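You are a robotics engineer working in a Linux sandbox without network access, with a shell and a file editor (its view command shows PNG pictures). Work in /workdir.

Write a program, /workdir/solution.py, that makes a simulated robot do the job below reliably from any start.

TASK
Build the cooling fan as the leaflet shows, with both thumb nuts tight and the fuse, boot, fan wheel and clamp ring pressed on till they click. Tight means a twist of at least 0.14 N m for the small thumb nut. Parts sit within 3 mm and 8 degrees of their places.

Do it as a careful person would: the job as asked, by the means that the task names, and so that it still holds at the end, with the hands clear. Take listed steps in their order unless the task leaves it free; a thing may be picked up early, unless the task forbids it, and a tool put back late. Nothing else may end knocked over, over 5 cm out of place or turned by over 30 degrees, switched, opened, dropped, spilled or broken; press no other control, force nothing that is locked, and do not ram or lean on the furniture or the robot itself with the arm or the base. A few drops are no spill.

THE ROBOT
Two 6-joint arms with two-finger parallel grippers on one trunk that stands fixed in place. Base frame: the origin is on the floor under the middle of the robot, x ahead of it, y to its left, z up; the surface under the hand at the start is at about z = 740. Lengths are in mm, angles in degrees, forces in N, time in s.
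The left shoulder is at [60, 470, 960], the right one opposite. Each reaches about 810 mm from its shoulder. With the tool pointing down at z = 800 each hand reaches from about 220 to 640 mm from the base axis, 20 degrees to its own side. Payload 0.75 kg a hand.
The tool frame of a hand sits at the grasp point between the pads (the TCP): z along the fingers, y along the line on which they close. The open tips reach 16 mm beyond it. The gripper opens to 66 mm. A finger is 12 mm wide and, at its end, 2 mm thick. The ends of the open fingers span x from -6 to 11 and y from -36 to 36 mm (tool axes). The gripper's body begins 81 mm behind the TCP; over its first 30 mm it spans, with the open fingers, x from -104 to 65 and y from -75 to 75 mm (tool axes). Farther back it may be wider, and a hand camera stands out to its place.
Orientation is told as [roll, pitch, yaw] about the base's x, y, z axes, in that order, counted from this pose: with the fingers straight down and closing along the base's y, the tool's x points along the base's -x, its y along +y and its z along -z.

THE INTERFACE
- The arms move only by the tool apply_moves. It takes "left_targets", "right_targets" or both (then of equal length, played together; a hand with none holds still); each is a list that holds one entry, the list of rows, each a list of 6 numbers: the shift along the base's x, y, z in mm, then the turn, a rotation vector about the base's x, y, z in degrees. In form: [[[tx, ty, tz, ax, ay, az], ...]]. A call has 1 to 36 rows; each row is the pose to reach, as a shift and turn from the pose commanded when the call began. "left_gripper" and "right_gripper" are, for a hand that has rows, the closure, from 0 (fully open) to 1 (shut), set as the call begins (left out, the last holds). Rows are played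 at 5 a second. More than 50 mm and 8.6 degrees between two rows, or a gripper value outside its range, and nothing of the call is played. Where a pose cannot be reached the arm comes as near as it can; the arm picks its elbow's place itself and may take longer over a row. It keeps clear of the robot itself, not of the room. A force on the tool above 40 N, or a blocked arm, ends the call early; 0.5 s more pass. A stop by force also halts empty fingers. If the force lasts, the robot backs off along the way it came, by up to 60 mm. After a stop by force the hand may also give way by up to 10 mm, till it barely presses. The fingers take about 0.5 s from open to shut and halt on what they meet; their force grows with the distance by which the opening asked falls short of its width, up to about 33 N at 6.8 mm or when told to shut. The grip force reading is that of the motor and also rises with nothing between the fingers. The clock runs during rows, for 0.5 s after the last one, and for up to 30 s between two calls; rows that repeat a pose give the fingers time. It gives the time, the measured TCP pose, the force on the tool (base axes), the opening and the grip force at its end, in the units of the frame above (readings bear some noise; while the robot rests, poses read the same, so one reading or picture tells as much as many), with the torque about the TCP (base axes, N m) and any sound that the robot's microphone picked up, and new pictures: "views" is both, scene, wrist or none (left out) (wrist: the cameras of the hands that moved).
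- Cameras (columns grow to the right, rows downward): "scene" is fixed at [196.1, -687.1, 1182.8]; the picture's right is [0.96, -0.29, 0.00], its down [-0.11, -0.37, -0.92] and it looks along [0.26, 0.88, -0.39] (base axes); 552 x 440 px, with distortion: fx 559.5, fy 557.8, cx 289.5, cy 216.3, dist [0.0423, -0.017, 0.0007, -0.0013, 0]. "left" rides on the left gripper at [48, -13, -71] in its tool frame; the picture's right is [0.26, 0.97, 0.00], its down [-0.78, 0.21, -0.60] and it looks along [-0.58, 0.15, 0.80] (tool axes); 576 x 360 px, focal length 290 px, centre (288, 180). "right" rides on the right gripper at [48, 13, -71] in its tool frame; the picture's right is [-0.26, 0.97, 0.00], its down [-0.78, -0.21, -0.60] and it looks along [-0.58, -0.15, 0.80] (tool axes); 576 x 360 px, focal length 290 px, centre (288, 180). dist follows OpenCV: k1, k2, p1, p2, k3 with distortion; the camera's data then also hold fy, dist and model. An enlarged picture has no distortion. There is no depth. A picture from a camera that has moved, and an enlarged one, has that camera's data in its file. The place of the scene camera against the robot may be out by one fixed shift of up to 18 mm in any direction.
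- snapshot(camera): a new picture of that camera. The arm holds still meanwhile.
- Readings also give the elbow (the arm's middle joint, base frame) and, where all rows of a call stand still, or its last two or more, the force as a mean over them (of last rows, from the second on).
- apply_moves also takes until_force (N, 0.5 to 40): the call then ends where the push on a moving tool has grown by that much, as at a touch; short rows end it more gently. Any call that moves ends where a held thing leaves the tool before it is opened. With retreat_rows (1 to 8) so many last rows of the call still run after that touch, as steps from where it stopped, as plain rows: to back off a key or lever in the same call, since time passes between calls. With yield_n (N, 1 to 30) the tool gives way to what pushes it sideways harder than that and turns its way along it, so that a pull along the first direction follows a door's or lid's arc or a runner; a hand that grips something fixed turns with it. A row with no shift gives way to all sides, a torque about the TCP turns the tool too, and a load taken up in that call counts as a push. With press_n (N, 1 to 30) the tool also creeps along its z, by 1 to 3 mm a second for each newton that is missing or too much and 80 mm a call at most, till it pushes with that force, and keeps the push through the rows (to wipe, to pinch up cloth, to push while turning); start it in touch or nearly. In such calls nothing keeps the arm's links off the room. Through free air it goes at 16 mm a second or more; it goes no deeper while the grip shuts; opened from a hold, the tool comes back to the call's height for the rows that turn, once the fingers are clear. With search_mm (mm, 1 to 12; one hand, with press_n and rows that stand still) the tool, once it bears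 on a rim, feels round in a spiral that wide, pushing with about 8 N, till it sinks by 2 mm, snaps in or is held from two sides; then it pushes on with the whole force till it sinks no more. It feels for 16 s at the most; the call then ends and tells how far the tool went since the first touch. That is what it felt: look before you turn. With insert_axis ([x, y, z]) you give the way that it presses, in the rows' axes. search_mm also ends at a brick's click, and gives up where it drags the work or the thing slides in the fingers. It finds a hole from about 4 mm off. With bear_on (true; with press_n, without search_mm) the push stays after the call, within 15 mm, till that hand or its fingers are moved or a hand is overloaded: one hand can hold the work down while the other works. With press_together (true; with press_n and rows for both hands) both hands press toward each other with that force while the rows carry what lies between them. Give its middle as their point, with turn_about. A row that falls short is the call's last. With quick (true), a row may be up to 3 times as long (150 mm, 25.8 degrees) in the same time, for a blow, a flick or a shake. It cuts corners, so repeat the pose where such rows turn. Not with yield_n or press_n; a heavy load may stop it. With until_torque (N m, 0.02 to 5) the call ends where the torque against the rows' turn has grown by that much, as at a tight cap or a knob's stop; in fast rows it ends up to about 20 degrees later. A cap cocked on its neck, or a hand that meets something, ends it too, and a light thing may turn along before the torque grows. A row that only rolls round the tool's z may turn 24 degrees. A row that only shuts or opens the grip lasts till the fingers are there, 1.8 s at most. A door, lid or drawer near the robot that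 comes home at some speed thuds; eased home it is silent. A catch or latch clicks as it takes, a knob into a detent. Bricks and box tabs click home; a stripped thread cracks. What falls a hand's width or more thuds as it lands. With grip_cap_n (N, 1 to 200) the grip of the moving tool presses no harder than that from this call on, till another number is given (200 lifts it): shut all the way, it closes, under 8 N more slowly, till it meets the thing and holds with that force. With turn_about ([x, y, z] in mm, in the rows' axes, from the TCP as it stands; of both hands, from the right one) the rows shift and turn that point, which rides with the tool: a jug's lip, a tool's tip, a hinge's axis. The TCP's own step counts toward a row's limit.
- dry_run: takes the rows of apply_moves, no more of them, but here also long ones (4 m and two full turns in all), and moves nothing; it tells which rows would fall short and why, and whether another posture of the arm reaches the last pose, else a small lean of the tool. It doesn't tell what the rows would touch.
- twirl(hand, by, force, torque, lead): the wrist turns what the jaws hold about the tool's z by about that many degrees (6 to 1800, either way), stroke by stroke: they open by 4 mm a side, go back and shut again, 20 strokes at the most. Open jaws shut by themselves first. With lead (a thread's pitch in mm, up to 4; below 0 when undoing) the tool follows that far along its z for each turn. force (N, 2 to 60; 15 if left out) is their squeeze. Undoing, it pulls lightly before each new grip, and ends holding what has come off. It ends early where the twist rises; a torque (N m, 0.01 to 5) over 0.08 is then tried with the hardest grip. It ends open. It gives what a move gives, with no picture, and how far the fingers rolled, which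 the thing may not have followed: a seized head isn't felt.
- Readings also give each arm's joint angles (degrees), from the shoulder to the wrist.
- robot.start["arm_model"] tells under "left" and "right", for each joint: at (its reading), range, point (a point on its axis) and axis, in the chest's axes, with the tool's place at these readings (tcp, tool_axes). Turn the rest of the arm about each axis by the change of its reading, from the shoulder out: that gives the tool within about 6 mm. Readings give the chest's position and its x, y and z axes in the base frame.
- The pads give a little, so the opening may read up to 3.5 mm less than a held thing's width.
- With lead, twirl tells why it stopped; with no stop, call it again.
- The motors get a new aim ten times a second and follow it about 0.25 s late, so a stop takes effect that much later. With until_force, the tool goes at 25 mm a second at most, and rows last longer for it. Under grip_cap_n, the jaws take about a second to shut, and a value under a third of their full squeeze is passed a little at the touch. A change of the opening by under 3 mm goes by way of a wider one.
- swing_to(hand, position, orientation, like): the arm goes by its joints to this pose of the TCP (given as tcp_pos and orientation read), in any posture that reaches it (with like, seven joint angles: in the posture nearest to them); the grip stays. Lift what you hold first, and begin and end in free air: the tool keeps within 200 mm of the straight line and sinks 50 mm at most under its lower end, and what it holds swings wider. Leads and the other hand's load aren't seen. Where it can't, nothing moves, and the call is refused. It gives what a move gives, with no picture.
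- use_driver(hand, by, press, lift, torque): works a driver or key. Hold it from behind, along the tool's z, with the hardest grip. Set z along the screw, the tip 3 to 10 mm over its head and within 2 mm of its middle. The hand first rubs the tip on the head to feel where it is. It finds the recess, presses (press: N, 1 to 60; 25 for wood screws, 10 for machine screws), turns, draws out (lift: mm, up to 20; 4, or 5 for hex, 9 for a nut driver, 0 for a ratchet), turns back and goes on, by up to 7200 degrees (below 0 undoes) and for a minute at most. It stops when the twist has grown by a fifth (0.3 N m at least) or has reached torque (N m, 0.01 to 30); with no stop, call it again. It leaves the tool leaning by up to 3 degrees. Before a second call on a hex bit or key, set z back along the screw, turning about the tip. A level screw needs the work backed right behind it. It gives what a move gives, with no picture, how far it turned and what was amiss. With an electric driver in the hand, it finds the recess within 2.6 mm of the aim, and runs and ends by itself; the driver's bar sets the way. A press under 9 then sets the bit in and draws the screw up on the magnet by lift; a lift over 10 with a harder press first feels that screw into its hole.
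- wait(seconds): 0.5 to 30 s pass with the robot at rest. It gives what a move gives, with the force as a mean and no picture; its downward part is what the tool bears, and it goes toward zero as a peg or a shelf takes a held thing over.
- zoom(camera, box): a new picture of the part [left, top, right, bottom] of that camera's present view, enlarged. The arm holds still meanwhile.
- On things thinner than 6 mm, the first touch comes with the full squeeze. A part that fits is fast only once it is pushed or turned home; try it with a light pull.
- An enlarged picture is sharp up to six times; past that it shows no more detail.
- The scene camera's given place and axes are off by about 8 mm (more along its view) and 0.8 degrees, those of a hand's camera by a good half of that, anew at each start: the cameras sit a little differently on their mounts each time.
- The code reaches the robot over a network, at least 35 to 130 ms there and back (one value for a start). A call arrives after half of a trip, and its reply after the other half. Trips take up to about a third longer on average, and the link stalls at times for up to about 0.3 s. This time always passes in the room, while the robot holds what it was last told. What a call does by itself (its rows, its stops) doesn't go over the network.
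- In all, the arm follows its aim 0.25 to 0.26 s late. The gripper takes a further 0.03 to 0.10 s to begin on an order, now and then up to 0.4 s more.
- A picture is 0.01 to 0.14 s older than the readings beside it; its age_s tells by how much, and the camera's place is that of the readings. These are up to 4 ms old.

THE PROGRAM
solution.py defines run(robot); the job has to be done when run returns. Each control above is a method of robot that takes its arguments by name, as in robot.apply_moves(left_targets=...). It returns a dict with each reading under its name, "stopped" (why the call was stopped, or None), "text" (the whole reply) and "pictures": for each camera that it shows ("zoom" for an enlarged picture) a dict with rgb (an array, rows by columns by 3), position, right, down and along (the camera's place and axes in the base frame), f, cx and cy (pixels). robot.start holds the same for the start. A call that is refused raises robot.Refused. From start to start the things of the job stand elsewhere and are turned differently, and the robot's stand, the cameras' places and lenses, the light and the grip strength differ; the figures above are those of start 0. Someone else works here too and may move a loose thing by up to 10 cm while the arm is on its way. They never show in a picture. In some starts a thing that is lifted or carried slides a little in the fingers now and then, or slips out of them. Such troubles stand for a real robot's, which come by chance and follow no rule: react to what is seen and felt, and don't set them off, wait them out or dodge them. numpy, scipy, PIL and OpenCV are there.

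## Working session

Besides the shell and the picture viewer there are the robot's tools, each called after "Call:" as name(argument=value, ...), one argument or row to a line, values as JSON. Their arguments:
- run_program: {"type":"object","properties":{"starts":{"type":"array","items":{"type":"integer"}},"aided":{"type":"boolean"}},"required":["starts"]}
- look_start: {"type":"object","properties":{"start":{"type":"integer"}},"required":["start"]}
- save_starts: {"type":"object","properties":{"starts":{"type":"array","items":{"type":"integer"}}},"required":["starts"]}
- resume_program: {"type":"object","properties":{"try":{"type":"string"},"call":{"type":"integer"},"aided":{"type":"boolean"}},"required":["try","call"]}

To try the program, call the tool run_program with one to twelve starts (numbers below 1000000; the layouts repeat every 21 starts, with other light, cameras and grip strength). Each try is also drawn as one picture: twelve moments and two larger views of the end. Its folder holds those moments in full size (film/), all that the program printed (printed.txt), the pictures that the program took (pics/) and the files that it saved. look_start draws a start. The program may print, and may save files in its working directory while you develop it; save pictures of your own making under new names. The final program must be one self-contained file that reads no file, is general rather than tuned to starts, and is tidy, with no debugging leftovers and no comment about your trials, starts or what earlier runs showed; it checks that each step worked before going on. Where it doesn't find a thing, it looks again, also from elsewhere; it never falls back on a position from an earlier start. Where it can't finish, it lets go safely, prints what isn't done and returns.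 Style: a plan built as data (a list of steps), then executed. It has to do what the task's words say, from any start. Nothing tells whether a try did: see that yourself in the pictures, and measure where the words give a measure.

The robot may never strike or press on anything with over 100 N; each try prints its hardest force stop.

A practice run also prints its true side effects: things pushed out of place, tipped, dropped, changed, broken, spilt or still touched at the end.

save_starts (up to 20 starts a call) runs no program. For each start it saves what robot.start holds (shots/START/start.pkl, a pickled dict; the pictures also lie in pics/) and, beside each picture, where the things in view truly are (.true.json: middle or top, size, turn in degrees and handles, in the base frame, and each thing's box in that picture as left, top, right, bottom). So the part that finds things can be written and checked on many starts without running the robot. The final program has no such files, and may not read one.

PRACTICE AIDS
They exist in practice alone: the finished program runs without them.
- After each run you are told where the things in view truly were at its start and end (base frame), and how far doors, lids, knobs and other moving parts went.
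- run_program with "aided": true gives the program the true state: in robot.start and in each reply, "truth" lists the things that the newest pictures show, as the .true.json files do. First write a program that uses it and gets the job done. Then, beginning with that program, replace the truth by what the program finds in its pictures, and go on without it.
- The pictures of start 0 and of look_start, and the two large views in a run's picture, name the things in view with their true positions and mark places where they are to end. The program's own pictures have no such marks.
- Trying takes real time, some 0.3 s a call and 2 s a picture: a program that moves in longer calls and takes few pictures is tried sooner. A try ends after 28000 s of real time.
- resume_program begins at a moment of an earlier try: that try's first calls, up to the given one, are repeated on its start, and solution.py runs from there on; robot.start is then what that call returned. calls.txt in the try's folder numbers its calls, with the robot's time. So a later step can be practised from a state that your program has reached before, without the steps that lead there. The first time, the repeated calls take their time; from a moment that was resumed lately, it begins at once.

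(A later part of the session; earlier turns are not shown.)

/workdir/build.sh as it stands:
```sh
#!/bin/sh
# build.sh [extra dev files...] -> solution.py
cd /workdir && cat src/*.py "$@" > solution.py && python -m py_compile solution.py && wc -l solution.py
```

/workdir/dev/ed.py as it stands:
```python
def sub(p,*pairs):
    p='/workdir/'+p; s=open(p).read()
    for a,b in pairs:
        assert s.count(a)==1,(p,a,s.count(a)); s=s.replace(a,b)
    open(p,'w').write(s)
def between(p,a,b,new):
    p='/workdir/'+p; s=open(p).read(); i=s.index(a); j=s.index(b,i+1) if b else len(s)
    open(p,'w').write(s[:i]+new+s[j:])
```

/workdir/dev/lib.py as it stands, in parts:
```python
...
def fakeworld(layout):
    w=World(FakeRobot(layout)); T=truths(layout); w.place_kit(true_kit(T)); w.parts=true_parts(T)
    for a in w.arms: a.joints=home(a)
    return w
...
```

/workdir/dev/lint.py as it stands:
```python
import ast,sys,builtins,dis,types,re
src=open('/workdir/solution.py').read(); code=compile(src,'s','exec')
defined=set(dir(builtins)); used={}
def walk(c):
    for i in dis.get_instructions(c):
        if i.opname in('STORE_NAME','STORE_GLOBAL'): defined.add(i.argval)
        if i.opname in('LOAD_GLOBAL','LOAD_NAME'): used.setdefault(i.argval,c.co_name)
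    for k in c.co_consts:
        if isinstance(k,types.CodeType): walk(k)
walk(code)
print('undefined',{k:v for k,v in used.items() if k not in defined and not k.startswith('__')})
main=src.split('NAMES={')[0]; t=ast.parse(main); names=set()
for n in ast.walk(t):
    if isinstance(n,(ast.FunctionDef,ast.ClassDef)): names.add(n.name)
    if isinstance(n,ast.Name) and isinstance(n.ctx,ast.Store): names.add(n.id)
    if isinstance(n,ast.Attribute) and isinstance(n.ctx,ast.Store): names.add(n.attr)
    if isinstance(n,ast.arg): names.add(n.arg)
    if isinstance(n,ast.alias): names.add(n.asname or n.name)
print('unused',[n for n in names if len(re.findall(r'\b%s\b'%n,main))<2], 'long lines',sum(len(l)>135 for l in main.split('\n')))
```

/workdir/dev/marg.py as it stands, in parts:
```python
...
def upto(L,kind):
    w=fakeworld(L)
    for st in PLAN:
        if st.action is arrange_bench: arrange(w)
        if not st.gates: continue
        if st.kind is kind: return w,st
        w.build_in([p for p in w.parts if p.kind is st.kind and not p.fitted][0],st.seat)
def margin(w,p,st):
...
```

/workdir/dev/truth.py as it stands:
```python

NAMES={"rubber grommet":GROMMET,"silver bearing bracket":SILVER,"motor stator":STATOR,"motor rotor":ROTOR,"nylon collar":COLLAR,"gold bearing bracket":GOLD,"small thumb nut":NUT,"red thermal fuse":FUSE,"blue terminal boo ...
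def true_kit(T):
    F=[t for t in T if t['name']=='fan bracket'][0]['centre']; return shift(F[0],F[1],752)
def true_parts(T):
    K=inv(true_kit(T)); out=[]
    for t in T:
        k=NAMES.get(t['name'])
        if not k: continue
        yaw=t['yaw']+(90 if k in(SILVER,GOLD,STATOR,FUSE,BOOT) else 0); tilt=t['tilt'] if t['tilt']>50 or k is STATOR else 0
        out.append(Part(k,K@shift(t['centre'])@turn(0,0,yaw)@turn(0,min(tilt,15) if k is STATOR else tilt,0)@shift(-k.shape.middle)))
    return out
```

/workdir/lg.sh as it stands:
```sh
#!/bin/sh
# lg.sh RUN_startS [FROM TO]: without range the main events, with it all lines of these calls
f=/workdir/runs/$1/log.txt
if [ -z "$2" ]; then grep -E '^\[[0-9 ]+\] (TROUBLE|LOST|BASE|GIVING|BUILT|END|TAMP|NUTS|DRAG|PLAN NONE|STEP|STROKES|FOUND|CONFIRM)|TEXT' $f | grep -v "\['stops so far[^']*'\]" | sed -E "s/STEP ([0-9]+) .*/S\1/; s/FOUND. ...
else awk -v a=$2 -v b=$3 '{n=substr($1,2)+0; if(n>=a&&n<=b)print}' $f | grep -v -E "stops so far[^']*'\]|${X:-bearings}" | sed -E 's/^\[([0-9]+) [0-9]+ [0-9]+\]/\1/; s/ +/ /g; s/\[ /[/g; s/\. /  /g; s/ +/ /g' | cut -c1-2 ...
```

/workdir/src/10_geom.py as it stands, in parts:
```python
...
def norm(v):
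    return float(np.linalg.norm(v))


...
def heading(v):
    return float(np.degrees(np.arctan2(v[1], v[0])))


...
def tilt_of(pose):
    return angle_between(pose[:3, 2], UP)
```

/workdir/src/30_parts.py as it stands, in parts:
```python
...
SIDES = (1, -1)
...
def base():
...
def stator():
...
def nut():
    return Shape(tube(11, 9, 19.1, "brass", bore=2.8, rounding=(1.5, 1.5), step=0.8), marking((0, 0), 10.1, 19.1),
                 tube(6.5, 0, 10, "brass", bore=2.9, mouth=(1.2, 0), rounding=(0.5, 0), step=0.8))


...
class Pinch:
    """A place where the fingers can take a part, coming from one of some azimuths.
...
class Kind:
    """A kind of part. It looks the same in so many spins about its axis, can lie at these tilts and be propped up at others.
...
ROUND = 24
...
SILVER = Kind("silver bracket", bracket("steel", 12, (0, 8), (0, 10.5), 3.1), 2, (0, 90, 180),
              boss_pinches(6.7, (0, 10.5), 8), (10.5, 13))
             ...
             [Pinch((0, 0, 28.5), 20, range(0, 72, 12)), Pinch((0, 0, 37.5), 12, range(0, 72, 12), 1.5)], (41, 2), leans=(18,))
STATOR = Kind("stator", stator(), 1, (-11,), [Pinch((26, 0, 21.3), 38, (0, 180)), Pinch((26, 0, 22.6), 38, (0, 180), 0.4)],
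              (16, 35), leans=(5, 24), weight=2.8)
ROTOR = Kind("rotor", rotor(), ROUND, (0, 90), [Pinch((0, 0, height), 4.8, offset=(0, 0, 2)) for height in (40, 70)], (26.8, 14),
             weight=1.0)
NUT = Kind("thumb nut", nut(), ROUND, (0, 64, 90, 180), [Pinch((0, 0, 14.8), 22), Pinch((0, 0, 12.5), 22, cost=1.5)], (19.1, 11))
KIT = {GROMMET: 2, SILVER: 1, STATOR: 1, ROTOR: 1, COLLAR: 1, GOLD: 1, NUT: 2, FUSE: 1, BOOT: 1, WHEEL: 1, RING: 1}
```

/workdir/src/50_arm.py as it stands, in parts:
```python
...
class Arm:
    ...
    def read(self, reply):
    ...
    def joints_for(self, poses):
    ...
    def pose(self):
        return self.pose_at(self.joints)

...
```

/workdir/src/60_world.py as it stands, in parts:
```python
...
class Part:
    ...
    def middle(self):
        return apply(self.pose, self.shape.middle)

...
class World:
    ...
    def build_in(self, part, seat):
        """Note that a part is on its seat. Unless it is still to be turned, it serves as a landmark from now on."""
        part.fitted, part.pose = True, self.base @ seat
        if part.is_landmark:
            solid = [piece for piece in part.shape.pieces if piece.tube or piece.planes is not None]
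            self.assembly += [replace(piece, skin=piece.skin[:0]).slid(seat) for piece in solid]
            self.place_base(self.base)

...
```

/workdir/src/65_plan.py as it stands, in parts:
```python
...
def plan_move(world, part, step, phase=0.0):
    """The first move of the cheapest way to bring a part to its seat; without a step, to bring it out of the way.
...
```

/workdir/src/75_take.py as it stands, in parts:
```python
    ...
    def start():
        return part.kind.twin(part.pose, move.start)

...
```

```bash
cd /workdir/dev; export OMP_NUM_THREADS=1; python - <<EOF
from marg import *
for L in (19,14):
    w=fakeworld(L)
    print(L,[a.shoulder[:3,3].round() for a in w.arms])
    for p in w.parts: print('  ',p.kind.name,p.middle.round(),round(tilt_of(p.pose)),round(heading(p.pose[:3,0])),[round(norm((p.middle-a.shoulder[:3,3])[:2])) for a in w.arms])
w,st=upto(19,NUT); print(w.base[:2,3], [(p.kind.name,p.middle.round()) for p in w.parts if not p.fitted])
EOF
cat plans.py; sed -n 1,87p ../src/35_hand.py
```

```text
19 [array([-502.,  410.,  208.]), array([-502., -530.,  208.])]
   grommet [-136.  289.   -7.] 0 -114 [385, 897]
   grommet [-237.  -46.   -7.] 0 -163 [527, 552]
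   silver bracket [-66. 174.   6.] 0 117 [496, 828]
   stator [-50. 303.  10.] 4 45 [464, 948]
   rotor [-116. -147.   41.] 0 -14 [678, 544]
   collar [-243.  212.   -8.] 0 123 [326, 786]
   gold bracket [ -48. -305.   -2.] 0 94 [847, 507]
   thumb nut [-137. -260.    9.] 0 -174 [763, 454]
   thumb nut [101.   2.   9.] 0 -38 [728, 804]
   fuse [-159.  -41.   -4.] 0 154 [567, 597]
   boot [   4. -121.    8.] 0 -127 [733, 651]
   fan wheel [-207. -143.    8.] 0 -86 [627, 487]
   clamp ring [  7. 128.   4.] 0 81 [582, 832]
14 [array([-502.,  460.,  208.]), array([-502., -480.,  208.])]
   grommet [-193.    1.   -7.] 0 7 [553, 572]
   grommet [-188.  213.   -7.] 0 -23 [400, 761]
   silver bracket [-103.  204.    6.] 0 149 [474, 792]
   stator [ 73. 245.  20.] 1 85 [614, 925]
   rotor [  4. 125.  41.] 0 24 [607, 789]
   collar [-53. 110.   4.] 0 167 [569, 741]
   gold bracket [-203.  -90.   -2.] 0 70 [626, 491]
   thumb nut [-165. -199.   -2.] 64 110 [740, 439]
   thumb nut [-139.   -5.    9.] 0 -97 [590, 598]
   fuse [-103. -309.   -4.] 0 153 [866, 434]
   boot [ -88. -303.   -7.] 90 86 [868, 450]
   fan wheel [  58. -223.   20.] 0 119 [883, 616]
   clamp ring [-204.  157.   -8.] 0 158 [425, 703]
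[-16.26  13.28] [('thumb nut', array([-137., -260.,    9.])), ('thumb nut', array([-120.,  -80.,   10.])), ('fuse', array([-159.,  -41.,   -4.])), ('boot', array([   4., -121.,    8.])), ('fan wheel', array([-207., -143.,    8.])), ('clamp ring', array([  7., 128.,   4.]))]
import sys,time
from lib import *
def arrange(w):
    s=''
    for _ in range(8):
        arm,way=plan_drag(w)
        for p in w.resting():
            if is_behind(p,w.base) or arm and is_under(p,shift(way)@w.base):
                m=plan_move(w,p,None); s+='(%s %s)'%(p.kind.name[:4],m.arm.name[0]+'%d'%(180.5-tilt_of(m.start@m.hold.pose)) if m else 'NOWAY')
                if m: p.pose=m.end; break
        else:
            if not arm: return s
            w.place_base(shift(way)@w.base); s+='drag%s%d,%d'%(arm.name[0],*way[:2])
    return s+'LOOP'
if __name__=='__main__':
  for L in map(int,sys.argv[1:]):
    w=fakeworld(L); out=[]
    for st in PLAN:
        if st.action is arrange_bench: out.append(arrange(w))
        if not st.gates: continue
        p=[p for p in w.parts if p.kind is st.kind and not p.fitted][0]; t=time.time(); s=st.kind.name[:4]+':'
        try:
            for _ in range(4):
                m=plan_move(w,p,st)
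                if not m: raise Trouble('')
                p.pose=m.end; s+='%s%d>%d'%(m.arm.name[0].upper(),180.5-tilt_of(m.start@m.hold.pose),180.5-tilt_of(m.end@m.hold.pose))
                i=p.kind.pinches.index(m.hold.pinch); s+='p%d'%i if i else ''
                if m.is_last: s+='v%d'%m.let_go if m.let_go else ''; break
        except Trouble: s+='NOWAY'
        p.pose=w.base@st.seat; p.fitted=True; out.append(s+('(%ds)'%(time.time()-t) if time.time()-t>4 else ''))
    print(L,*out,flush=True)
# ---------------------------------------------------------------------------
# The robot's hand, in the tool frame, and the arm's kinematics
# ---------------------------------------------------------------------------

SHUT, FULL_WIDTH = 1.2, 66.0
FINGERTIP = np.array([3.5, 0.0, 15.8])
PADS = shift(3.5, 0.0, 13.0)
INNER_SLOPE = 0.1
TOOL_DOWN = turn(0, 180, 0)


def finger_section(width, side, back):
    """The four corners of a finger, so many mm behind its tip."""
    xs = -1.5 - 0.36 * back, 8.55 + 0.195 * back
    ys = width / 2 + INNER_SLOPE * back, width / 2 + min(1.4 + 0.453 * back, 21 + INNER_SLOPE * back)
    return np.array([(xs[i], side * ys[j], FINGERTIP[2] - back) for i, j in ((0, 0), (1, 0), (1, 1), (0, 1))])


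def finger(width, side):
    tip, middle, root = (finger_section(width, side, back) for back in (0, 42, 55))
    faces = [unit(np.cross(middle[i] - tip[i], middle[(i + 1) % 4] - tip[i])) * side for i in range(4)]
    window = np.array([2.3, side * (width / 2 + INNER_SLOPE * 17.7), FINGERTIP[2] - 17.7])
    edges = [line(tip[i], middle[i], faces[i - 1], faces[i]) for i in range(4)]
    edges += [line(tip[i], tip[i + 1], faces[i], UP) for i in (0, 2)]
    edges += [line(window, window + 24 * np.array([slope, side * INNER_SLOPE, -1]), faces[0], faces[0] + (0.01, 0, 0))
              for slope in (-0.36, 0.195)]
    return replace(hull([*tip, *root], slack=0.2), edges=np.vstack(edges))


def knuckle(width, side):
    profile = (-20, -39), (19, -39), (27, -46), (30, -52), (29, -61), (24, -81), (-18, -81), (-26, -58)
    return hull([(x, y, z) for x, z in profile for y in finger_section(width, side, FINGERTIP[2] - z)[1:3, 1]])


def box_hull(xs, ys, zs):
    return hull(list(itertools.product(xs, ys, zs)))


@functools.lru_cache(maxsize=256)
def fingers(width):
    return Shape(*[make(width, side) for make in (finger, knuckle) for side in SIDES])


@functools.lru_cache(maxsize=256)
def hand_shape(width, side):
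    return Shape(
        *fingers(width).pieces,
        box_hull((-16, 22), (-76, 76), (-112, -78)),
        box_hull((20, 66), (-24 * side, -2 * side), (-94, -65)),
        box_hull((-105, -25), (-24, 24), (-150, -98)),
        box_hull((-34, 34), (-36, 36), (-230, -90)))


# Balls (x, y, z, radius) that enclose the hand.
HAND_BALLS = np.array([(3, 28, -2, 25), (3, -28, -2, 25), (2, 35, -45, 38), (2, -35, -45, 38), (3, 48, -95, 40),
                       (3, -48, -95, 40), (45, 0, -80, 36), (-68, 0, -124, 50), (0, 0, -140, 52), (0, 0, -200, 55)], float)

UPPER_ARM, ELBOW_OFFSET, FOREARM, HAND_LENGTH = 305.85, 11.227, 300.0, 199.65


def forward(joints):
    """The tool's pose as seen from the shoulder."""
    waist, shoulder, elbow, roll, pitch, twist = joints
    return (turn(0, 0, waist) @ turn(0, shoulder + ELBOW_OFFSET, 0) @ shift(0, 0, UPPER_ARM)
            @ turn(0, elbow - ELBOW_OFFSET, 0) @ shift(0, 0, FOREARM)
            @ turn(0, 0, roll) @ turn(0, pitch, 0) @ turn(0, 0, twist) @ shift(0, 0, HAND_LENGTH))


def inverse(poses):
    """The joint angles for tool poses seen from the shoulder; the elbow comes out straight where they are too far."""
    x, y, z = np.moveaxis(poses[..., :3, 3] - HAND_LENGTH * poses[..., :3, 2], -1, 0)
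    bend = np.arccos(np.clip((x * x + y * y + z * z - UPPER_ARM ** 2 - FOREARM ** 2) / (2 * UPPER_ARM * FOREARM), -1, 1))
    waist = np.arctan2(y, x)
    lean = np.arctan2(np.hypot(x, y), z) - np.arctan2(FOREARM * np.sin(bend), UPPER_ARM + FOREARM * np.cos(bend))
    forearm = Rotation.from_euler("ZY", np.stack([waist, lean + bend], -1)).as_matrix()
    wrist = np.swapaxes(forearm, -1, -2) @ poses[..., :3, :3]
    angles = [waist, lean, bend, np.arctan2(wrist[..., 1, 2], wrist[..., 0, 2]),
              np.arccos(np.clip(wrist[..., 2, 2], -1, 1)), np.arctan2(wrist[..., 2, 1], -wrist[..., 2, 0])]
    return np.degrees(np.stack(angles, -1)) + (0, -ELBOW_OFFSET, ELBOW_OFFSET, 0, 0, 0)


def joint_rates(joints, point):
    """How a pose that rides with the tool shifts and turns, per degree of each joint."""
    here = forward(joints) @ point
    return np.array([difference(forward(joints + step) @ point, here) for step in 0.01 * np.eye(6)]).T / 0.01
```

```bash
cd /workdir; python - <<'EOF'
exec(open('/workdir/dev/ed.py').read())
sub('src/30_parts.py',('''STATOR = Kind("stator", stator(), 1, (-11,), [Pinch((26, 0, 21.3), 38, (0, 180)), Pinch((26, 0, 22.6), 38, (0, 180), 0.4)],
              (16, 35), leans=(5, 24), weight=2.8)''','''COIL_PINCHES = [Pinch((26, 0, 21.3), 38, (0, 180)), Pinch((26, 0, 22.6), 38, (0, 180), 0.4),
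                *[Pinch((26, 0, 22), 38, (0, 180), 30.0, roll=3.5 * side) for side in SIDES]]
STATOR = Kind("stator", stator(), 1, (-11,), COIL_PINCHES, (16, 35), leans=(5, 24), weight=2.8)'''))
EOF
cd dev; export OMP_NUM_THREADS=1; python - <<EOF
from marg import *
w,st=upto(14,STATOR); p=[p for p in w.parts if p.kind is STATOR][0]
m=plan_move(w,p,st); print(m.hold.pinch, m.arm.joints_for(m.start@m.hold.pose).round(), margin(w,p,st))
w,st=upto(19,SILVER); w.build_in([p for p in w.parts if p.kind is SILVER][0],st.seat); p=[p for p in w.parts if p.kind is NUT][1]
m=plan_move(w,p,None); print(p.middle, m.hold.pinch, m.arm.joints_for(m.start@m.hold.pose).round(), tilt_of(m.start@m.hold.pose), margin(w,p,st))
EOF
(python plans.py 0 1 2 3 4 5 6 7 8 9 10 & python plans.py 11 12 13 14 15 16 17 18 19 20; wait) | grep -o '^[0-9]*\|stat:[^ ]*' | paste -sd' '
```

```text
Pinch(point=(26, 0, 21.3), width=38, azimuths=(0, 180), cost=0.0, offset=(0, 0, 0), roll=0.0) [-10.  67.  34. -32.  78.  92.] 16.0
[101.   2.   9.] Pinch(point=(0, 0, 14.8), width=22, azimuths=(0,), cost=0.0, offset=(0, 0, 0), roll=0.0) [-31.  68.  41. -21.  28.  28.] 134.9999999998854 7.0
0 stat:L5>20 11 stat:L31>35v16 12 stat:L14>20v8 1 stat:L42>29R36>25v4 13 stat:L16>20 14 stat:L31>19R51>40v16 2 stat:L3>11R56>45p1v16 3 stat:L15>20 15 stat:L24>35v12 4 stat:L9>20 16 stat:L20>35v12 5 stat:L50>50v20 17 stat:L19>20 6 stat:L15>20 18 stat:L14>25v4 7 stat:L4>11L46>35v12 8 stat:L24>35v12 19 stat:L21>25v4 9 stat:L16>6R36>25v4 20 stat:L16>6R36>25v4 10 stat:L24>35v12
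```

```bash
cd /workdir; python - <<'EOF'
exec(open('/workdir/dev/ed.py').read())
sub('src/30_parts.py',('''NUT = Kind("thumb nut", nut(), ROUND, (0, 64, 90, 180), [Pinch((0, 0, 14.8), 22), Pinch((0, 0, 12.5), 22, cost=1.5)], (19.1, 11))''',
'''NUT_PINCHES = [Pinch((0, 0, 14.8), 22), Pinch((0, 0, 12.5), 22, cost=1.5), Pinch((0, 0, 16), 22, cost=30.0, offset=(-2, 0, -1))]
NUT = Kind("thumb nut", nut(), ROUND, (0, 64, 90, 180), NUT_PINCHES, (19.1, 11))'''))
EOF
cd dev; export OMP_NUM_THREADS=1; python - <<EOF
from marg import *
w,st=upto(19,SILVER); w.build_in([p for p in w.parts if p.kind is SILVER][0],st.seat); p=[p for p in w.parts if p.kind is NUT][1]
m=plan_move(w,p,None); print(p.middle, m.hold.pinch, m.arm.joints_for(m.start@m.hold.pose).round(), tilt_of(m.start@m.hold.pose), margin(w,p,st))
EOF
(timeout 250 python dry.py 2119 2108 4200 4201 &  timeout 250 python dry.py 2114 4206 4212 4213; wait)
```

```text
[101.   2.   9.] Pinch(point=(0, 0, 14.8), width=22, azimuths=(0,), cost=0.0, offset=(0, 0, 0), roll=0.0) [-31.  68.  41. -21.  28.  28.] 134.9999999998854 7.0
2114 L14 34s grasps 16 4:dragr | 5:overlift3.3[pick, draw_nearer] | 5:overlift2.6[pick, draw_nearer] | 5:overlift2.2[pick, draw_nearer]
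2119 L19 35s grasps 16 4:dragl
2108 L8 9s grasps 1 2:lost | 2:TROUBLE there is no way to take the grommet [carry_out, fit_part, make_room] | 2:lost | 2:TROUBLE there is no way to take the grommet [carry_out, fit_part, make_room] | 2:lost | 2:TROUBLE there is no way to take the grommet [carry_out, fit_part, make_room] | 2:lost | 2:TROUBLE there is no way to take the grommet [carry_out, fit_part, make_room] | 2:GIVEUP there is no way to take the grommet
4206 L6 18s grasps 13 
4200 L0 19s grasps 15 
4212 L12 20s grasps 15 
4213 L13 21s grasps 15 
4201 L1 48s grasps 18 4:dragr
```

```bash
cd /workdir; ./build.sh dev/truth.py dev/harness.py; python dev/lint.py; rm -rf /tmp/src_bak6; cp -r src /tmp/src_bak6
```

```text
2957 solution.py
undefined {}
unused [] long lines 4
```

Call:
run_program(
  starts=[5,17,20,1],
  aided=true,
)

```text
start 5: the program ran to its end; ended at 1435 s after 1125 calls; force stops 0; side effects: none; picture: runs/042_start5/film.png
truly, at the start (base frame, mm): rubber grommet middle [454.0, -57.0, 757.0], turned -126.0 degrees; rubber grommet middle [417.0, 360.0, 745.0], turned -168.0 degrees; silver bearing bracket middle [353.0, 49.0, 746.0], turned -111.0 degrees; motor stator middle [622.0, 220.0, 772.0], turned -90.0 degrees; motor rotor middle [642.0, 364.0, 755.0], turned -177.0 degrees; nylon collar middle [579.0, 321.0, 744.0], turned 98.0 degrees; gold bearing bracket middle [547.0, 134.0, 762.0], turned 42.0 degrees; small thumb nut middle [654.0, -106.0, 761.0], turned -156.0 degrees; small thumb nut middle [421.0, 137.0, 761.0], turned 82.0 degrees; red thermal fuse middle [540.0, -112.0, 760.0], turned 104.0 degrees; blue terminal boot middle [438.0, -292.0, 748.0], turned 107.0 degrees; fan wheel middle [620.0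, -190.0, 772.0], turned -90.0 degrees; clamp ring middle [575.0, -280.0, 744.0], turned -180.0 degrees; fan bracket middle [562.0, 10.0, 794.0], turned -90.0 degrees; fan job board middle [555.0, 10.0, 752.0], turned -90.0 degrees
truly, at the end (base frame, mm): rubber grommet middle [515.0, 30.0, 775.0], turned -124.0 degrees; rubber grommet middle [505.0, -33.0, 775.0], turned -91.0 degrees; silver bearing bracket middle [511.0, -2.0, 786.0], turned -100.0 degrees; motor stator middle [527.0, -4.0, 803.0], turned -99.0 degrees; motor rotor middle [510.0, -1.0, 823.0], turned 16.0 degrees; gold bearing bracket middle [511.0, -1.0, 818.0], turned -100.0 degrees; small thumb nut middle [505.0, -33.0, 835.0], turned 131.0 degrees; small thumb nut middle [516.0, 30.0, 835.0], turned 27.0 degrees; red thermal fuse middle [549.0, 4.0, 824.0], turned -96.0 degrees; blue terminal boot middle [546.0, -18.0, 824.0], turned -100.0 degrees; fan wheel middle [510.0, -1.0, 862.0], turned -92.0 degrees; clamp ring middle [510.0, -1.0, 879.0], turned 136.0 degrees; fan bracket middle [522.0, -4.0, 794.0], turned -100.0 degrees; fan job board middle [555.0, 10.0, 752.0], turned -90.0 degrees
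built

start 17: the program ran to its end; ended at 1566 s after 1372 calls; force stops 0; side effects: none; picture: runs/042_start17/film.png
truly, at the start (base frame, mm): rubber grommet middle [443.0, 318.0, 757.0], turned 86.0 degrees; rubber grommet middle [545.0, 209.0, 757.0], turned -6.0 degrees; silver bearing bracket middle [548.0, 400.0, 756.0], turned -72.0 degrees; motor stator middle [587.0, 280.0, 772.0], turned -155.0 degrees; motor rotor middle [340.0, 302.0, 781.0], turned 117.0 degrees; nylon collar middle [258.0, 128.0, 744.0], turned -51.0 degrees; gold bearing bracket middle [375.0, -21.0, 762.0], turned 102.0 degrees; small thumb nut middle [366.0, 72.0, 761.0], turned -52.0 degrees; small thumb nut middle [319.0, 167.0, 749.0], turned 28.0 degrees; red thermal fuse middle [411.0, 114.0, 760.0], turned 174.0 degrees; blue terminal boot middle [320.0, -43.0, 748.0], turned 163.0 degrees; fan wheel middle [591.0, -144.0, 772.0], turned 35.0 degrees; clamp ring middle [380.0, -179.0, 750.0], turned 22.0 degrees; fan bracket middle [512.0, 110.0, 794.0], turned -90.0 degrees; fan job board middle [505.0, 110.0, 752.0], turned -90.0 degrees
truly, at the end (base frame, mm): rubber grommet middle [500.0, 78.0, 775.0], turned 96.0 degrees; rubber grommet middle [500.0, 141.0, 775.0], turned 0.0 degrees; silver bearing bracket middle [500.0, 110.0, 786.0], turned -90.0 degrees; motor stator middle [517.0, 110.0, 803.0], turned -90.0 degrees; motor rotor middle [500.0, 110.0, 823.0], turned 103.0 degrees; nylon collar middle [500.0, 109.0, 813.0], turned -20.0 degrees; gold bearing bracket middle [500.0, 110.0, 818.0], turned 90.0 degrees; small thumb nut middle [500.0, 142.0, 835.0], turned -65.0 degrees; small thumb nut middle [500.0, 78.0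, 835.0], turned -1.0 degrees; red thermal fuse middle [538.0, 120.0, 824.0], turned -90.0 degrees; blue terminal boot middle [538.0, 98.0, 824.0], turned 89.0 degrees; fan wheel middle [500.0, 110.0, 863.0], turned -7.0 degrees; clamp ring middle [500.0, 110.0, 879.0], turned -174.0 degrees; fan bracket middle [512.0, 110.0, 794.0], turned -90.0 degrees; fan job board middle [505.0, 110.0, 752.0], turned -90.0 degrees
built

start 20: the program ran to its end; ended at 455 s after 437 calls; force stops 0; side effects: none; picture: runs/042_start20/film.png
truly, at the start (base frame, mm): rubber grommet middle [515.0, 136.0, 757.0], turned -22.0 degrees; rubber grommet middle [387.0, 147.0, 745.0], turned -91.0 degrees; silver bearing bracket middle [444.0, -61.0, 758.0], turned -78.0 degrees; motor stator middle [374.0, 270.0, 758.0], turned -112.0 degrees; motor rotor middle [506.0, -161.0, 793.0], turned 24.0 degrees; nylon collar middle [591.0, 65.0, 756.0], turned -157.0 degrees; gold bearing bracket middle [366.0, -139.0, 750.0], turned 166.0 degrees; small thumb nut middle [362.0, -185.0, 749.0], turned 85.0 degrees; small thumb nut middle [360.0, 0.0, 749.0], turned -52.0 degrees; red thermal fuse middle [554.0, -208.0, 760.0], turned -90.0 degrees; blue terminal boot middle [407.0, -238.0, 748.0], turned -97.0 degrees; fan wheel middle [600.0, -316.0, 772.0], turned 12.0 degrees; clamp ring middle [401.0, -181.0, 749.0], turned -96.0 degrees; fan bracket middle [562.0, -40.0, 794.0], turned -90.0 degrees; fan job board middle [555.0, -40.0, 752.0], turned -90.0 degrees
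truly, at the end (base frame, mm): rubber grommet middle [515.0, 136.0, 757.0], turned -22.0 degrees; rubber grommet middle [550.0, -8.0, 775.0], turned -8.0 degrees; silver bearing bracket middle [444.0, -61.0, 758.0], turned -78.0 degrees; motor stator middle [374.0, 270.0, 758.0], turned -112.0 degrees; motor rotor middle [506.0, -161.0, 793.0], turned 24.0 degrees; nylon collar middle [591.0, 65.0, 756.0], turned -157.0 degrees; gold bearing bracket middle [367.0, -133.0, 750.0], turned 167.0 degrees; small thumb nut middle [362.0, -183.0, 749.0], turned 88.0 degrees; red thermal fuse middle [554.0, -208.0, 760.0], turned -90.0 degrees; blue terminal boot middle [407.0, -238.0, 748.0], turned -97.0 degrees; fan wheel middle [600.0, -316.0, 772.0], turned 12.0 degrees; clamp ring middle [401.0, -180.0, 749.0], turned -97.0 degrees; fan bracket middle [562.0, -40.0, 794.0], turned -90.0 degrees; fan job board middle [555.0, -40.0, 752.0], turned -90.0 degrees; fan leaflet middle [826.0, -6.0, 873.0], turned -92.0 degrees
aborted at put a grommet on the right stud

start 1: the program ran to its end; ended at 1651 s after 1328 calls; force stops 0; side effects: none; picture: runs/042_start1/film.png
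truly, at the start (base frame, mm): rubber grommet middle [438.0, 182.0, 757.0], turned -22.0 degrees; rubber grommet middle [407.0, 30.0, 748.0], turned -89.0 degrees; silver bearing bracket middle [482.0, 105.0, 758.0], turned -74.0 degrees; motor stator middle [583.0, 131.0, 772.0], turned 104.0 degrees; motor rotor middle [353.0, -96.0, 755.0], turned -88.0 degrees; nylon collar middle [517.0, 276.0, 744.0], turned -165.0 degrees; gold bearing bracket middle [406.0, 103.0, 758.0], turned 24.0 degrees; small thumb nut middle [439.0, -229.0, 761.0], turned -57.0 degrees; small thumb nut middle [429.0, -271.0, 761.0], turned -95.0 degrees; red thermal fuse middle [364.0, -259.0, 748.0], turned 23.0 degrees; blue terminal boot middle [704.0, -256.0, 745.0], turned 95.0 degrees; fan wheel middle [480.0, -377.0, 760.0], turned -72.0 degrees; clamp ring middle [561.0, -176.0, 756.0], turned -49.0 degrees; fan bracket middle [562.0, -40.0, 794.0], turned -90.0 degrees; fan job board middle [555.0, -40.0, 752.0], turned -90.0 degrees
truly, at the end (base frame, mm): rubber grommet middle [540.0, -61.0, 775.0], turned 29.0 degrees; rubber grommet middle [538.0, 3.0, 775.0], turned 103.0 degrees; silver bearing bracket middle [539.0, -29.0, 786.0], turned -89.0 degrees; motor stator middle [556.0, -29.0, 803.0], turned -89.0 degrees; motor rotor middle [539.0, -30.0, 823.0], turned 106.0 degrees; nylon collar middle [540.0, -30.0, 813.0], turned -79.0 degrees; gold bearing bracket middle [539.0, -29.0, 818.0], turned 91.0 degrees; small thumb nut middle [538.0, 3.0, 835.0], turned -159.0 degrees; small thumb nut middle [540.0, -61.0, 835.0], turned -73.0 degrees; red thermal fuse middle [577.0, -18.0, 824.0], turned 94.0 degrees; blue terminal boot middle [577.0, -40.0, 825.0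], turned 90.0 degrees; fan wheel middle [539.0, -30.0, 863.0], turned -8.0 degrees; clamp ring middle [538.0, -30.0, 879.0], turned -70.0 degrees; fan bracket middle [551.0, -29.0, 794.0], turned -89.0 degrees; fan job board middle [555.0, -40.0, 752.0], turned -90.0 degrees
built
```

```bash
cd /workdir; for s in 5 17 1; do grep -c snap runs/042_start$s/log.txt; grep TROUBLE runs/042_start$s/log.txt | cut -c1-170; done; N=80 ./lg.sh 042_start20 | cut -c1-200
```

```text
4
4
[264 243 376] TROUBLE Trouble("the silver bracket isn't where it was") ['carry_out', 'action', 'fit_part', 'pick', 'grasp', 'look', 'keep_in_sight']
[464 428 633] TROUBLE Stopped('the left arm was stopped: stopped in row 3 (left hand): the held thing left the tool; the commanded pose is now the measured one') ['carry_
[690 640 914] TROUBLE Stopped('the left arm was stopped: out of reach') ['carry_out', 'action', 'fit_part', 'pick', 'grasp', 'reach_down', 'glide', 'follow', 'send']
[775 733 1089] TROUBLE Stopped('the left arm was stopped: stopped in row 3 (left hand): the held thing left the tool; the commanded pose is now the measured one') ['carry
4
0 S0|25 S1|139 CONFIRM clamp ring [-152. -138.   -4.] False 0.30|149 CONFIRM clamp ring [-152. -136.   -5.] False 0.32|156 CONFIRM clamp ring [ 62. -19.  11.] False 0.00|156 MISSING ['clamp ring']|211
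```

View /workdir/runs/042_start20/film.png

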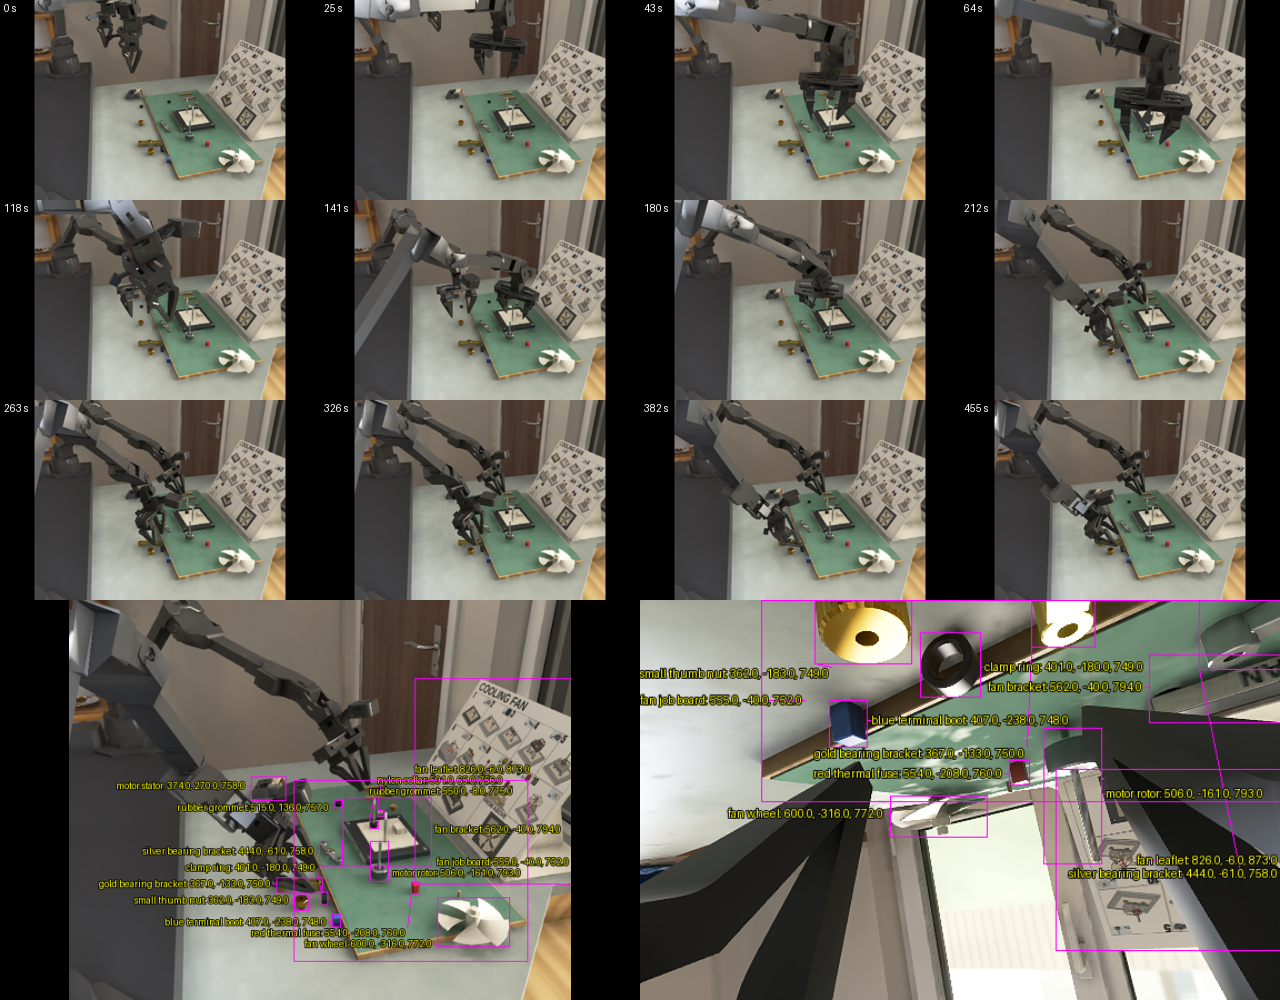

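```bash
cd /workdir; N=80 ./lg.sh 042_start20 | cut -c1-3500; echo; grep -n -i "FOUND\|part " runs/042_start20/log.txt | head -20 | cut -c1-200
```

```text
0 S0|25 S1|139 CONFIRM clamp ring [-152. -138.   -4.] False 0.30|149 CONFIRM clamp ring [-152. -136.   -5.] False 0.32|156 CONFIRM clamp ring [ 62. -19.  11.] False 0.00|156 MISSING ['clamp ring']|211 S2|223 ('the grommet lies otherwise than it seemed') ['fit_part', 'pick', 'grasp', 'look']|239 ('the grommet lies otherwise than it seemed') ['fit_part', 'pick', 'grasp', 'look']|252 ('the grommet lies otherwise than it seemed') ['fit_part', 'pick', 'grasp', 'look']|265 ('the grommet lies otherwise than it seemed') ['fit_part', 'pick', 'grasp', 'look']|290 ('the fingers missed the grommet') ['fit_part', 'pick', 'grasp']|304 ('the grommet lies otherwise than it seemed') ['fit_part', 'pick', 'grasp', 'look']|316 ('the grommet lies otherwise than it seemed') ['fit_part', 'pick', 'grasp', 'look']|329 ('the grommet lies otherwise than it seemed') ['fit_part', 'pick', 'grasp', 'look']|341 ('the grommet lies otherwise than it seemed') ['fit_part', 'pick', 'grasp', 'look']|355 ('the grommet lies otherwise than it seemed') ['fit_part', 'pick', 'grasp', 'look']|367 ('the grommet lies otherwise than it seemed') ['fit_part', 'pick', 'grasp', 'look']|380 ('the grommet lies otherwise than it seemed') ['fit_part', 'pick', 'grasp', 'look']|405 ('the fingers missed the grommet') ['fit_part', 'pick', 'grasp']|427 ('the fingers missed the grommet') ['fit_part', 'pick', 'grasp']|437 ('the grommet lies otherwise than it seemed') ['fit_part', 'pick', 'grasp', 'look']|437 END sim 323 pic 106 cpu 113|

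52:[156 142 239] FOUND fan wheel [  39. -278.   21.] T1; stator [-189.  310.    5.] T12; gold bracket [-197.  -99.   -3.] T0; thumb nut [-202.   41.   -4.] T1; thumb nut [-201. -145.   -4.] T2; fuse [
```

```bash
cd /workdir; sed -n 135,360p src/70_find.py
```

```text
    """How much the edges around some points run in all directions, as they do on a part and not along the board."""
    shrink = 2 ** round(np.log2(picture.focal / 400))
    ways = picture.edge_field(shrink)[..., :2]
    strength = np.linalg.norm(ways, axis=2, keepdims=True)
    around = cv2.GaussianBlur(np.dstack([ways, strength]) * strength, (0, 0), 5)
    around = cv2.remap(around, (picture.project(points) / shrink).astype(np.float32), None, cv2.INTER_LINEAR)
    return around[..., 2] - np.hypot(around[..., 0], around[..., 1])


def tints_at(picture, points, around):
    """The brightness, redness and blueness at some points, set against the table as the ground around them tells it."""
    tints, grounds = (np.log(picture.colours(each) + 8) @ [[0, 1, 0], [1, -1, -1], [0, 0, 1]] for each in (points, around))
    return tints - np.median(grounds - np.outer(ground(around) == 0, TINTS["green"][:3]), 0)


def likeness(tints, colour, on_top=True):
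    """How well tints suit a colour. Faces to the side are darker and mirror the ground."""
    *usual, spread = TINTS[colour]
    shade, spreads = ((0, 0, 0), (spread, 0.15, 0.14)) if on_top else ((-0.65, -0.1, -0.02), (0.6, 0.36, 0.2))
    return np.exp(-0.5 * np.linalg.norm((tints - usual - shade) / (spreads + np.abs(usual) * (0, 0.35, 0.3)), axis=-1) ** 4)


def likely_spots(world, shape, pictures):
    """Places on the bench where the pictures show something unknown in the colours of a part, the likeliest first."""
    height = min(np.ptp(shape.cloud[:, 2]) / 2 + 3, 20)
    cells, in_open = bench_cells(world, 4, height)
    colours, amounts = np.unique(shape.colours, return_counts=True)
    points, known = cells.reshape(-1, 3), [(BASE, world.base), (LEAFLET, np.eye(4)), *world.solids()]
    sums, count = 0, 1e-6
    for picture in pictures:
        seen = picture.shows(points, known)
        if seen.any():
            tints = tints_at(picture, points, points[seen]).reshape(cells.shape)
            layers = [np.log(clutter_at(picture, cells) + 0.002), *[likeness(tints, colour) for colour in colours]]
            sums, count = sums + np.dstack(layers) * seen.reshape(*in_open.shape, 1), count + seen.reshape(*in_open.shape, 1)
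    taken = np.vstack([LEAFLET.cloud, *[part.cloud for part in world.parts if not part.fitted]])
    in_open &= (count[..., 0] >= 1) & (cKDTree(taken[:, :2]).query(cells[..., :2], distance_upper_bound=9)[0] > 5)
    means = sums / count
    clutter = np.clip(np.exp(means[..., :1]) - 0.04, 0, 0.15) * in_open[..., None]
    odds = np.atleast_3d(cv2.GaussianBlur(clutter * (means[..., 1:] + 0.02), (0, 0), 0.4 + shape.radius / 12))
    odds = (odds ** (amounts ** 0.5 / np.sum(amounts ** 0.5))).prod(2) * in_open
    while odds.max() > 0:
        spot = points[odds.argmax()]
        odds[np.linalg.norm((cells - spot)[..., :2], axis=2) < 10 + shape.radius / 3] = 0
        yield spot - height * UP


def colour_match(shape, pose, picture, screens):
    """How well the colours where a part would be suit the part. They count for less on a large part, which its edges tell."""
    around = apply(pose, shape.middle) + np.vstack([spokes(9, 2) * (shape.radius + more) for more in (6, 14, 25, 40, 90)])
    around[:, 2] = ground(around) + 0.5
    around = around[picture.shows(around, screens) & (around[:, 0] < BOARD_X[1])]
    points, normals = apply(pose, shape.skin[:, :3]), shape.skin[:, 3:] @ pose[:3, :3].T
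    shows = (unit(picture.eye - points) * normals).sum(1) > 0.3
    shows[shows] = picture.shows((points + normals)[shows], [*screens, (shape, pose)])
    if len(around) < 5 or shows.sum() < 5:
        return 0.3
    tints, colours, tops = tints_at(picture, points[shows], around), shape.colours[shows], normals[shows, 2] > 0.5
    groups = [likeness(tints[(colours == colour) & (tops == top)], colour, top) for colour, top in set(zip(colours, tops))]
    match = np.average([np.log(0.04 + np.percentile(group, 65)) for group in groups], weights=[len(group) ** 0.5 for group in groups])
    return min(1.0, 1.25 * np.exp(match)) ** (0.4 if shape.radius > 50 else 1)


def views_of(point, radius, pictures, screens):
    """The pictures that show the space around a point, the best first."""
    around = point + np.vstack([spokes(1, 1) * radius * 0.7 + 3 * UP, UP])
    worth = np.array([picture.shows(around, screens).mean() ** 3 * picture.scale(point) for picture in pictures])
    return [pictures[index] for index in np.argsort(-worth) if worth[index] > 0.25 * worth.max()]


def verified(shape, pose, floor, first, pictures, screens):
    """Find from further pictures how far off a part seen in a first one is, and how well it fits there."""
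    middle = apply(pose, shape.middle)
    pixel, height = first.project(middle), floor + middle[2] - apply(pose, shape.cloud)[:, 2].min()
    poses = [shift(first.on_level(pixel, height + z) - middle) @ pose for z in (-12, -6, 0, 6, 12)]
    others = views_of(apply(poses[2], shape.middle), shape.radius, [each for each in pictures if each is not first], screens)[:3]
    views, starts = [first, *others], poses[2:3]
    if others:
        across = max(others, key=lambda view: angle_between(view.eye - middle, first.eye - middle))
        starts = [start for _, start in slide(shape, poses, across, 1, 1.2, screens)[:2]]
    fit = best_fit(refine(shape, start, views, sureness(4, 10), 2.5, screens) for start in starts)
    singles = [refine(shape, fit.pose, [view], sureness(1, 0.5), 1, screens) for view in views]
    scores = np.array([single.score * colour_match(shape, single.pose, view, screens) for single, view in zip(singles, views)])
    weights = np.array([(single.share * view.scale(middle)) ** 2 + 1e-6 for single, view in zip(singles, views)])
    weights[scores.argmin()] *= 0.3 if len(views) > 2 else 1
    return replace(fit, score=np.average(scores, weights=weights) * min(1, 0.5 + 0.35 * sum(single.share ** 2 for single in singles)))


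def rocked(shape, pose, picture, screens):
    """Fit a roughly placed part to one picture, tipping it this way and that while that helps."""
    prior = sureness((5, 5, 0.5), 12, picture.camera)
    fit = refine(shape, pose, [picture], prior, 3, screens, stride=2)
    while 0.3 < fit.score < 0.66:
        middle = shift(apply(fit.pose, shape.middle))
        tipped = best_fit(refine(shape, middle @ turn(x, y, 0) @ inv(middle) @ fit.pose, [picture], prior, 3, screens, stride=2)
                          for x, y in ((15, 0), (-15, 0), (0, 15), (0, -15)))
        if tipped.score < fit.score + 0.02:
            break
        fit = tipped
    return fit


def can_lie(world, part, but):
    """Whether a part would rest on something, without being inside anything."""
    gaps = np.min([part.cloud[:, 2] - TABLE, *[shape.distance(apply(inv(pose), part.cloud)) for shape, pose in world.screens(but)]], 0)
    others = [(LEAFLET, shift(-4, 0, 0)), *world.solids(but)]
    inside = np.mean([shape.distance(apply(inv(pose), part.cloud)) < 2 for shape, pose in others], 1)
    return bool(-6 < gaps.min() < 8 and np.mean(gaps < -0.5) < 0.4 and inside.max() < 0.45)


def fit_near(world, kind, spot, pictures, but=None):
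    """The best fit of a kind of part that lies in any way around a spot."""
    shape, screens, fits = kind.shape, [(LEAFLET, np.eye(4)), *world.screens(but)], []
    for picture in views_of(spot, shape.radius, pictures, screens)[:2]:
        rough = []
        for tilt in (*kind.tilts, *kind.leans):
            yaws = np.arange(0, 360 if tilt % 180 else 360 / kind.spins, np.clip(300 / shape.radius, 6, 22.5))
            slid = slide(shape, [kind.lying(spot, yaw, tilt) for yaw in yaws], picture, 0.5 * shape.radius + 6,
                         np.clip(shape.radius / 24, 0.9, 2), stride=2, screened=False)
            rough += sorted(((match * colour_match(shape, pose, picture, screens), pose) for match, pose in slid[:4]),
                            key=lambda entry: -entry[0])[:1 + (shape.radius > 30)]
        for match, pose in rough:
            if match > max(0.25, 0.65 * max(entry[0] for entry in rough)):
                fit = rocked(shape, pose, picture, screens)
                if fit.score * colour_match(shape, fit.pose, picture, screens) > 0.35:
                    fit = verified(shape, fit.pose, spot[2], picture, pictures, screens)
                    fits += [fit] * can_lie(world, Part(kind, fit.pose), but)
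        if best_fit(fits).score > CLEARLY_SEEN:
            break
    return best_fit(fits)


def fit_afresh(world, part, pictures):
    return fit_near(world, part.kind, np.r_[part.middle[:2], np.median(world.floor(part.cloud))], pictures, part)


def missing(world):
    return [kind for kind, count in KIT.items() for _ in range(count - sum(part.kind is kind for part in world.parts))]


def confirm(world, part):
    """Look from nearby and from two sides at what may be a part, and note it if it is one."""
    pictures = []
    for arm, tool in outlooks(world, part.cloud[::len(part.cloud) // 30], 2, 220 + part.shape.radius):
        travel(world, arm, arm.joints_for(tool), FULL_WIDTH)
        pictures += world.look((arm, part.cloud, 32))
    fit = fit_afresh(world, part, pictures)
    if fit.score > SEEN + 0.04:
        world.parts.append(Part(part.kind, fit.pose))


def find_parts(world, pictures, wanted):
    """Look for the missing parts in some pictures, the striking ones first and the wanted kind with more persistence."""
    for alike in ((WHEEL,), (STATOR,), (GOLD,), (NUT,), (FUSE,), (BOOT,), (GROMMET, RING), (SILVER,), (ROTOR,), (COLLAR,)):
        suspects, spots = [], likely_spots(world, alike[0].shape, pictures)
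        for rank in range(60):
            is_urgent = wanted in alike and all(part.fitted for part in world.parts if part.kind is wanted)
            if set(alike).isdisjoint(missing(world)) or rank > 20 and not is_urgent or (spot := next(spots, None)) is None:
                break
            fit, kind = max(((fit_near(world, kind, spot, pictures), kind) for kind in alike), key=lambda entry: entry[0].score)
            score = fit.score - 0.06 * (spot[2] > 10) - rank / 1000
            if score > CLEARLY_SEEN and kind in missing(world):
                world.parts.append(Part(kind, fit.pose))
            elif score > SEEN - 0.06:
                suspects.append((score, Part(kind, fit.pose)))
        for _, suspect in sorted(suspects, key=lambda entry: -entry[0])[:5]:
            if suspect.kind in missing(world) and can_lie(world, suspect, None):
                confirm(world, suspect)


def refit(world, part, pictures, reach, prior):
    """Fit a part to pictures, starting from what is known of it; the first picture is searched that far."""
    screens = world.screens(part)

    def fitted(pose, slop):
        fit = refine(part.shape, pose, pictures, prior.information, slop, screens, prior.pose, size_doubt=0.015)
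        return replace(fit, score=fit.score * min(0.3 + 2 * fit.share, 1))

    slid = slide(part.shape, [prior.pose], pictures[0], reach, 0.7, screens)
    return best_fit([fitted(prior.pose, 1.0), *[fitted(pose, slop) for _, pose in slid for slop in (1.0, 2.5)]])


def is_doubtful(fit):
    return fit.score < CLEARLY_SEEN or abs(fit.grown) > 0.035


def fit_over(world, part, pictures, seat, height):
    """Fit a part that is on its seat or hangs up to some height over it."""
    return best_fit(refit(world, part, pictures, 3, Fit(shift(0, 0, z) @ seat, information=sureness((0.8, 0.8, 4), 2.5)))
                    for z in np.arange(0, height + 4, 4))


def forget_moved(world, pictures):
    """Drop the loose parts that some pictures show not to be where they were."""
    for part in [part for part in world.resting() if not part.fitted]:
        views = views_of(part.middle, part.shape.radius, pictures, world.screens(part))[:3]
        fits = [refit(world, part, [view], 5, Fit(part.pose, information=sureness(3, 3))) for view in views if view.scale(part.middle) > 1.7]
        if any(fit.share > 0.8 for fit in fits) and best_fit(fits).score < SEEN:
            world.lose(part)


def search(world, step):
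    """Look for the part of a step: around where it was last seen, then all over the bench and from nearer by."""
    kind, seat = step.kind, world.base @ step.seat
    cells, in_open = bench_cells(world, 30)
    cells, wanting = cells[in_open], missing(world).count(kind)
    rounds = [(cells[(abs(cells[:, 1]) < 390) & (cells[:, 0] > -300)], 8, 360), (cells, 12, 280)]
    if kind in world.last_seen:
        rounds.insert(0, (cells[np.argsort(np.linalg.norm((cells - world.last_seen[kind])[:, :2], axis=1))[:50]], 3, 290))
    for wanted, count, distance in rounds:
        pictures = overlook(world, wanted, count, distance)
        forget_moved(world, pictures)
        views = views_of(apply(seat, kind.shape.middle), kind.shape.radius, pictures, world.screens())[:3]
        if kind in world.last_seen and norm((world.last_seen[kind] - seat[:3, 3])[:2]) < 25 and views:
            fit = fit_over(world, Part(kind, seat), views, seat, step.gates[0])
            if fit.score > SEEN + 0.08:
                world.parts.append(Part(kind, fit.pose))
        find_parts(world, pictures, kind)
        if missing(world).count(kind) < wanting:
            return
    raise Trouble(f"the {kind.name} is nowhere to be seen", 4)
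```

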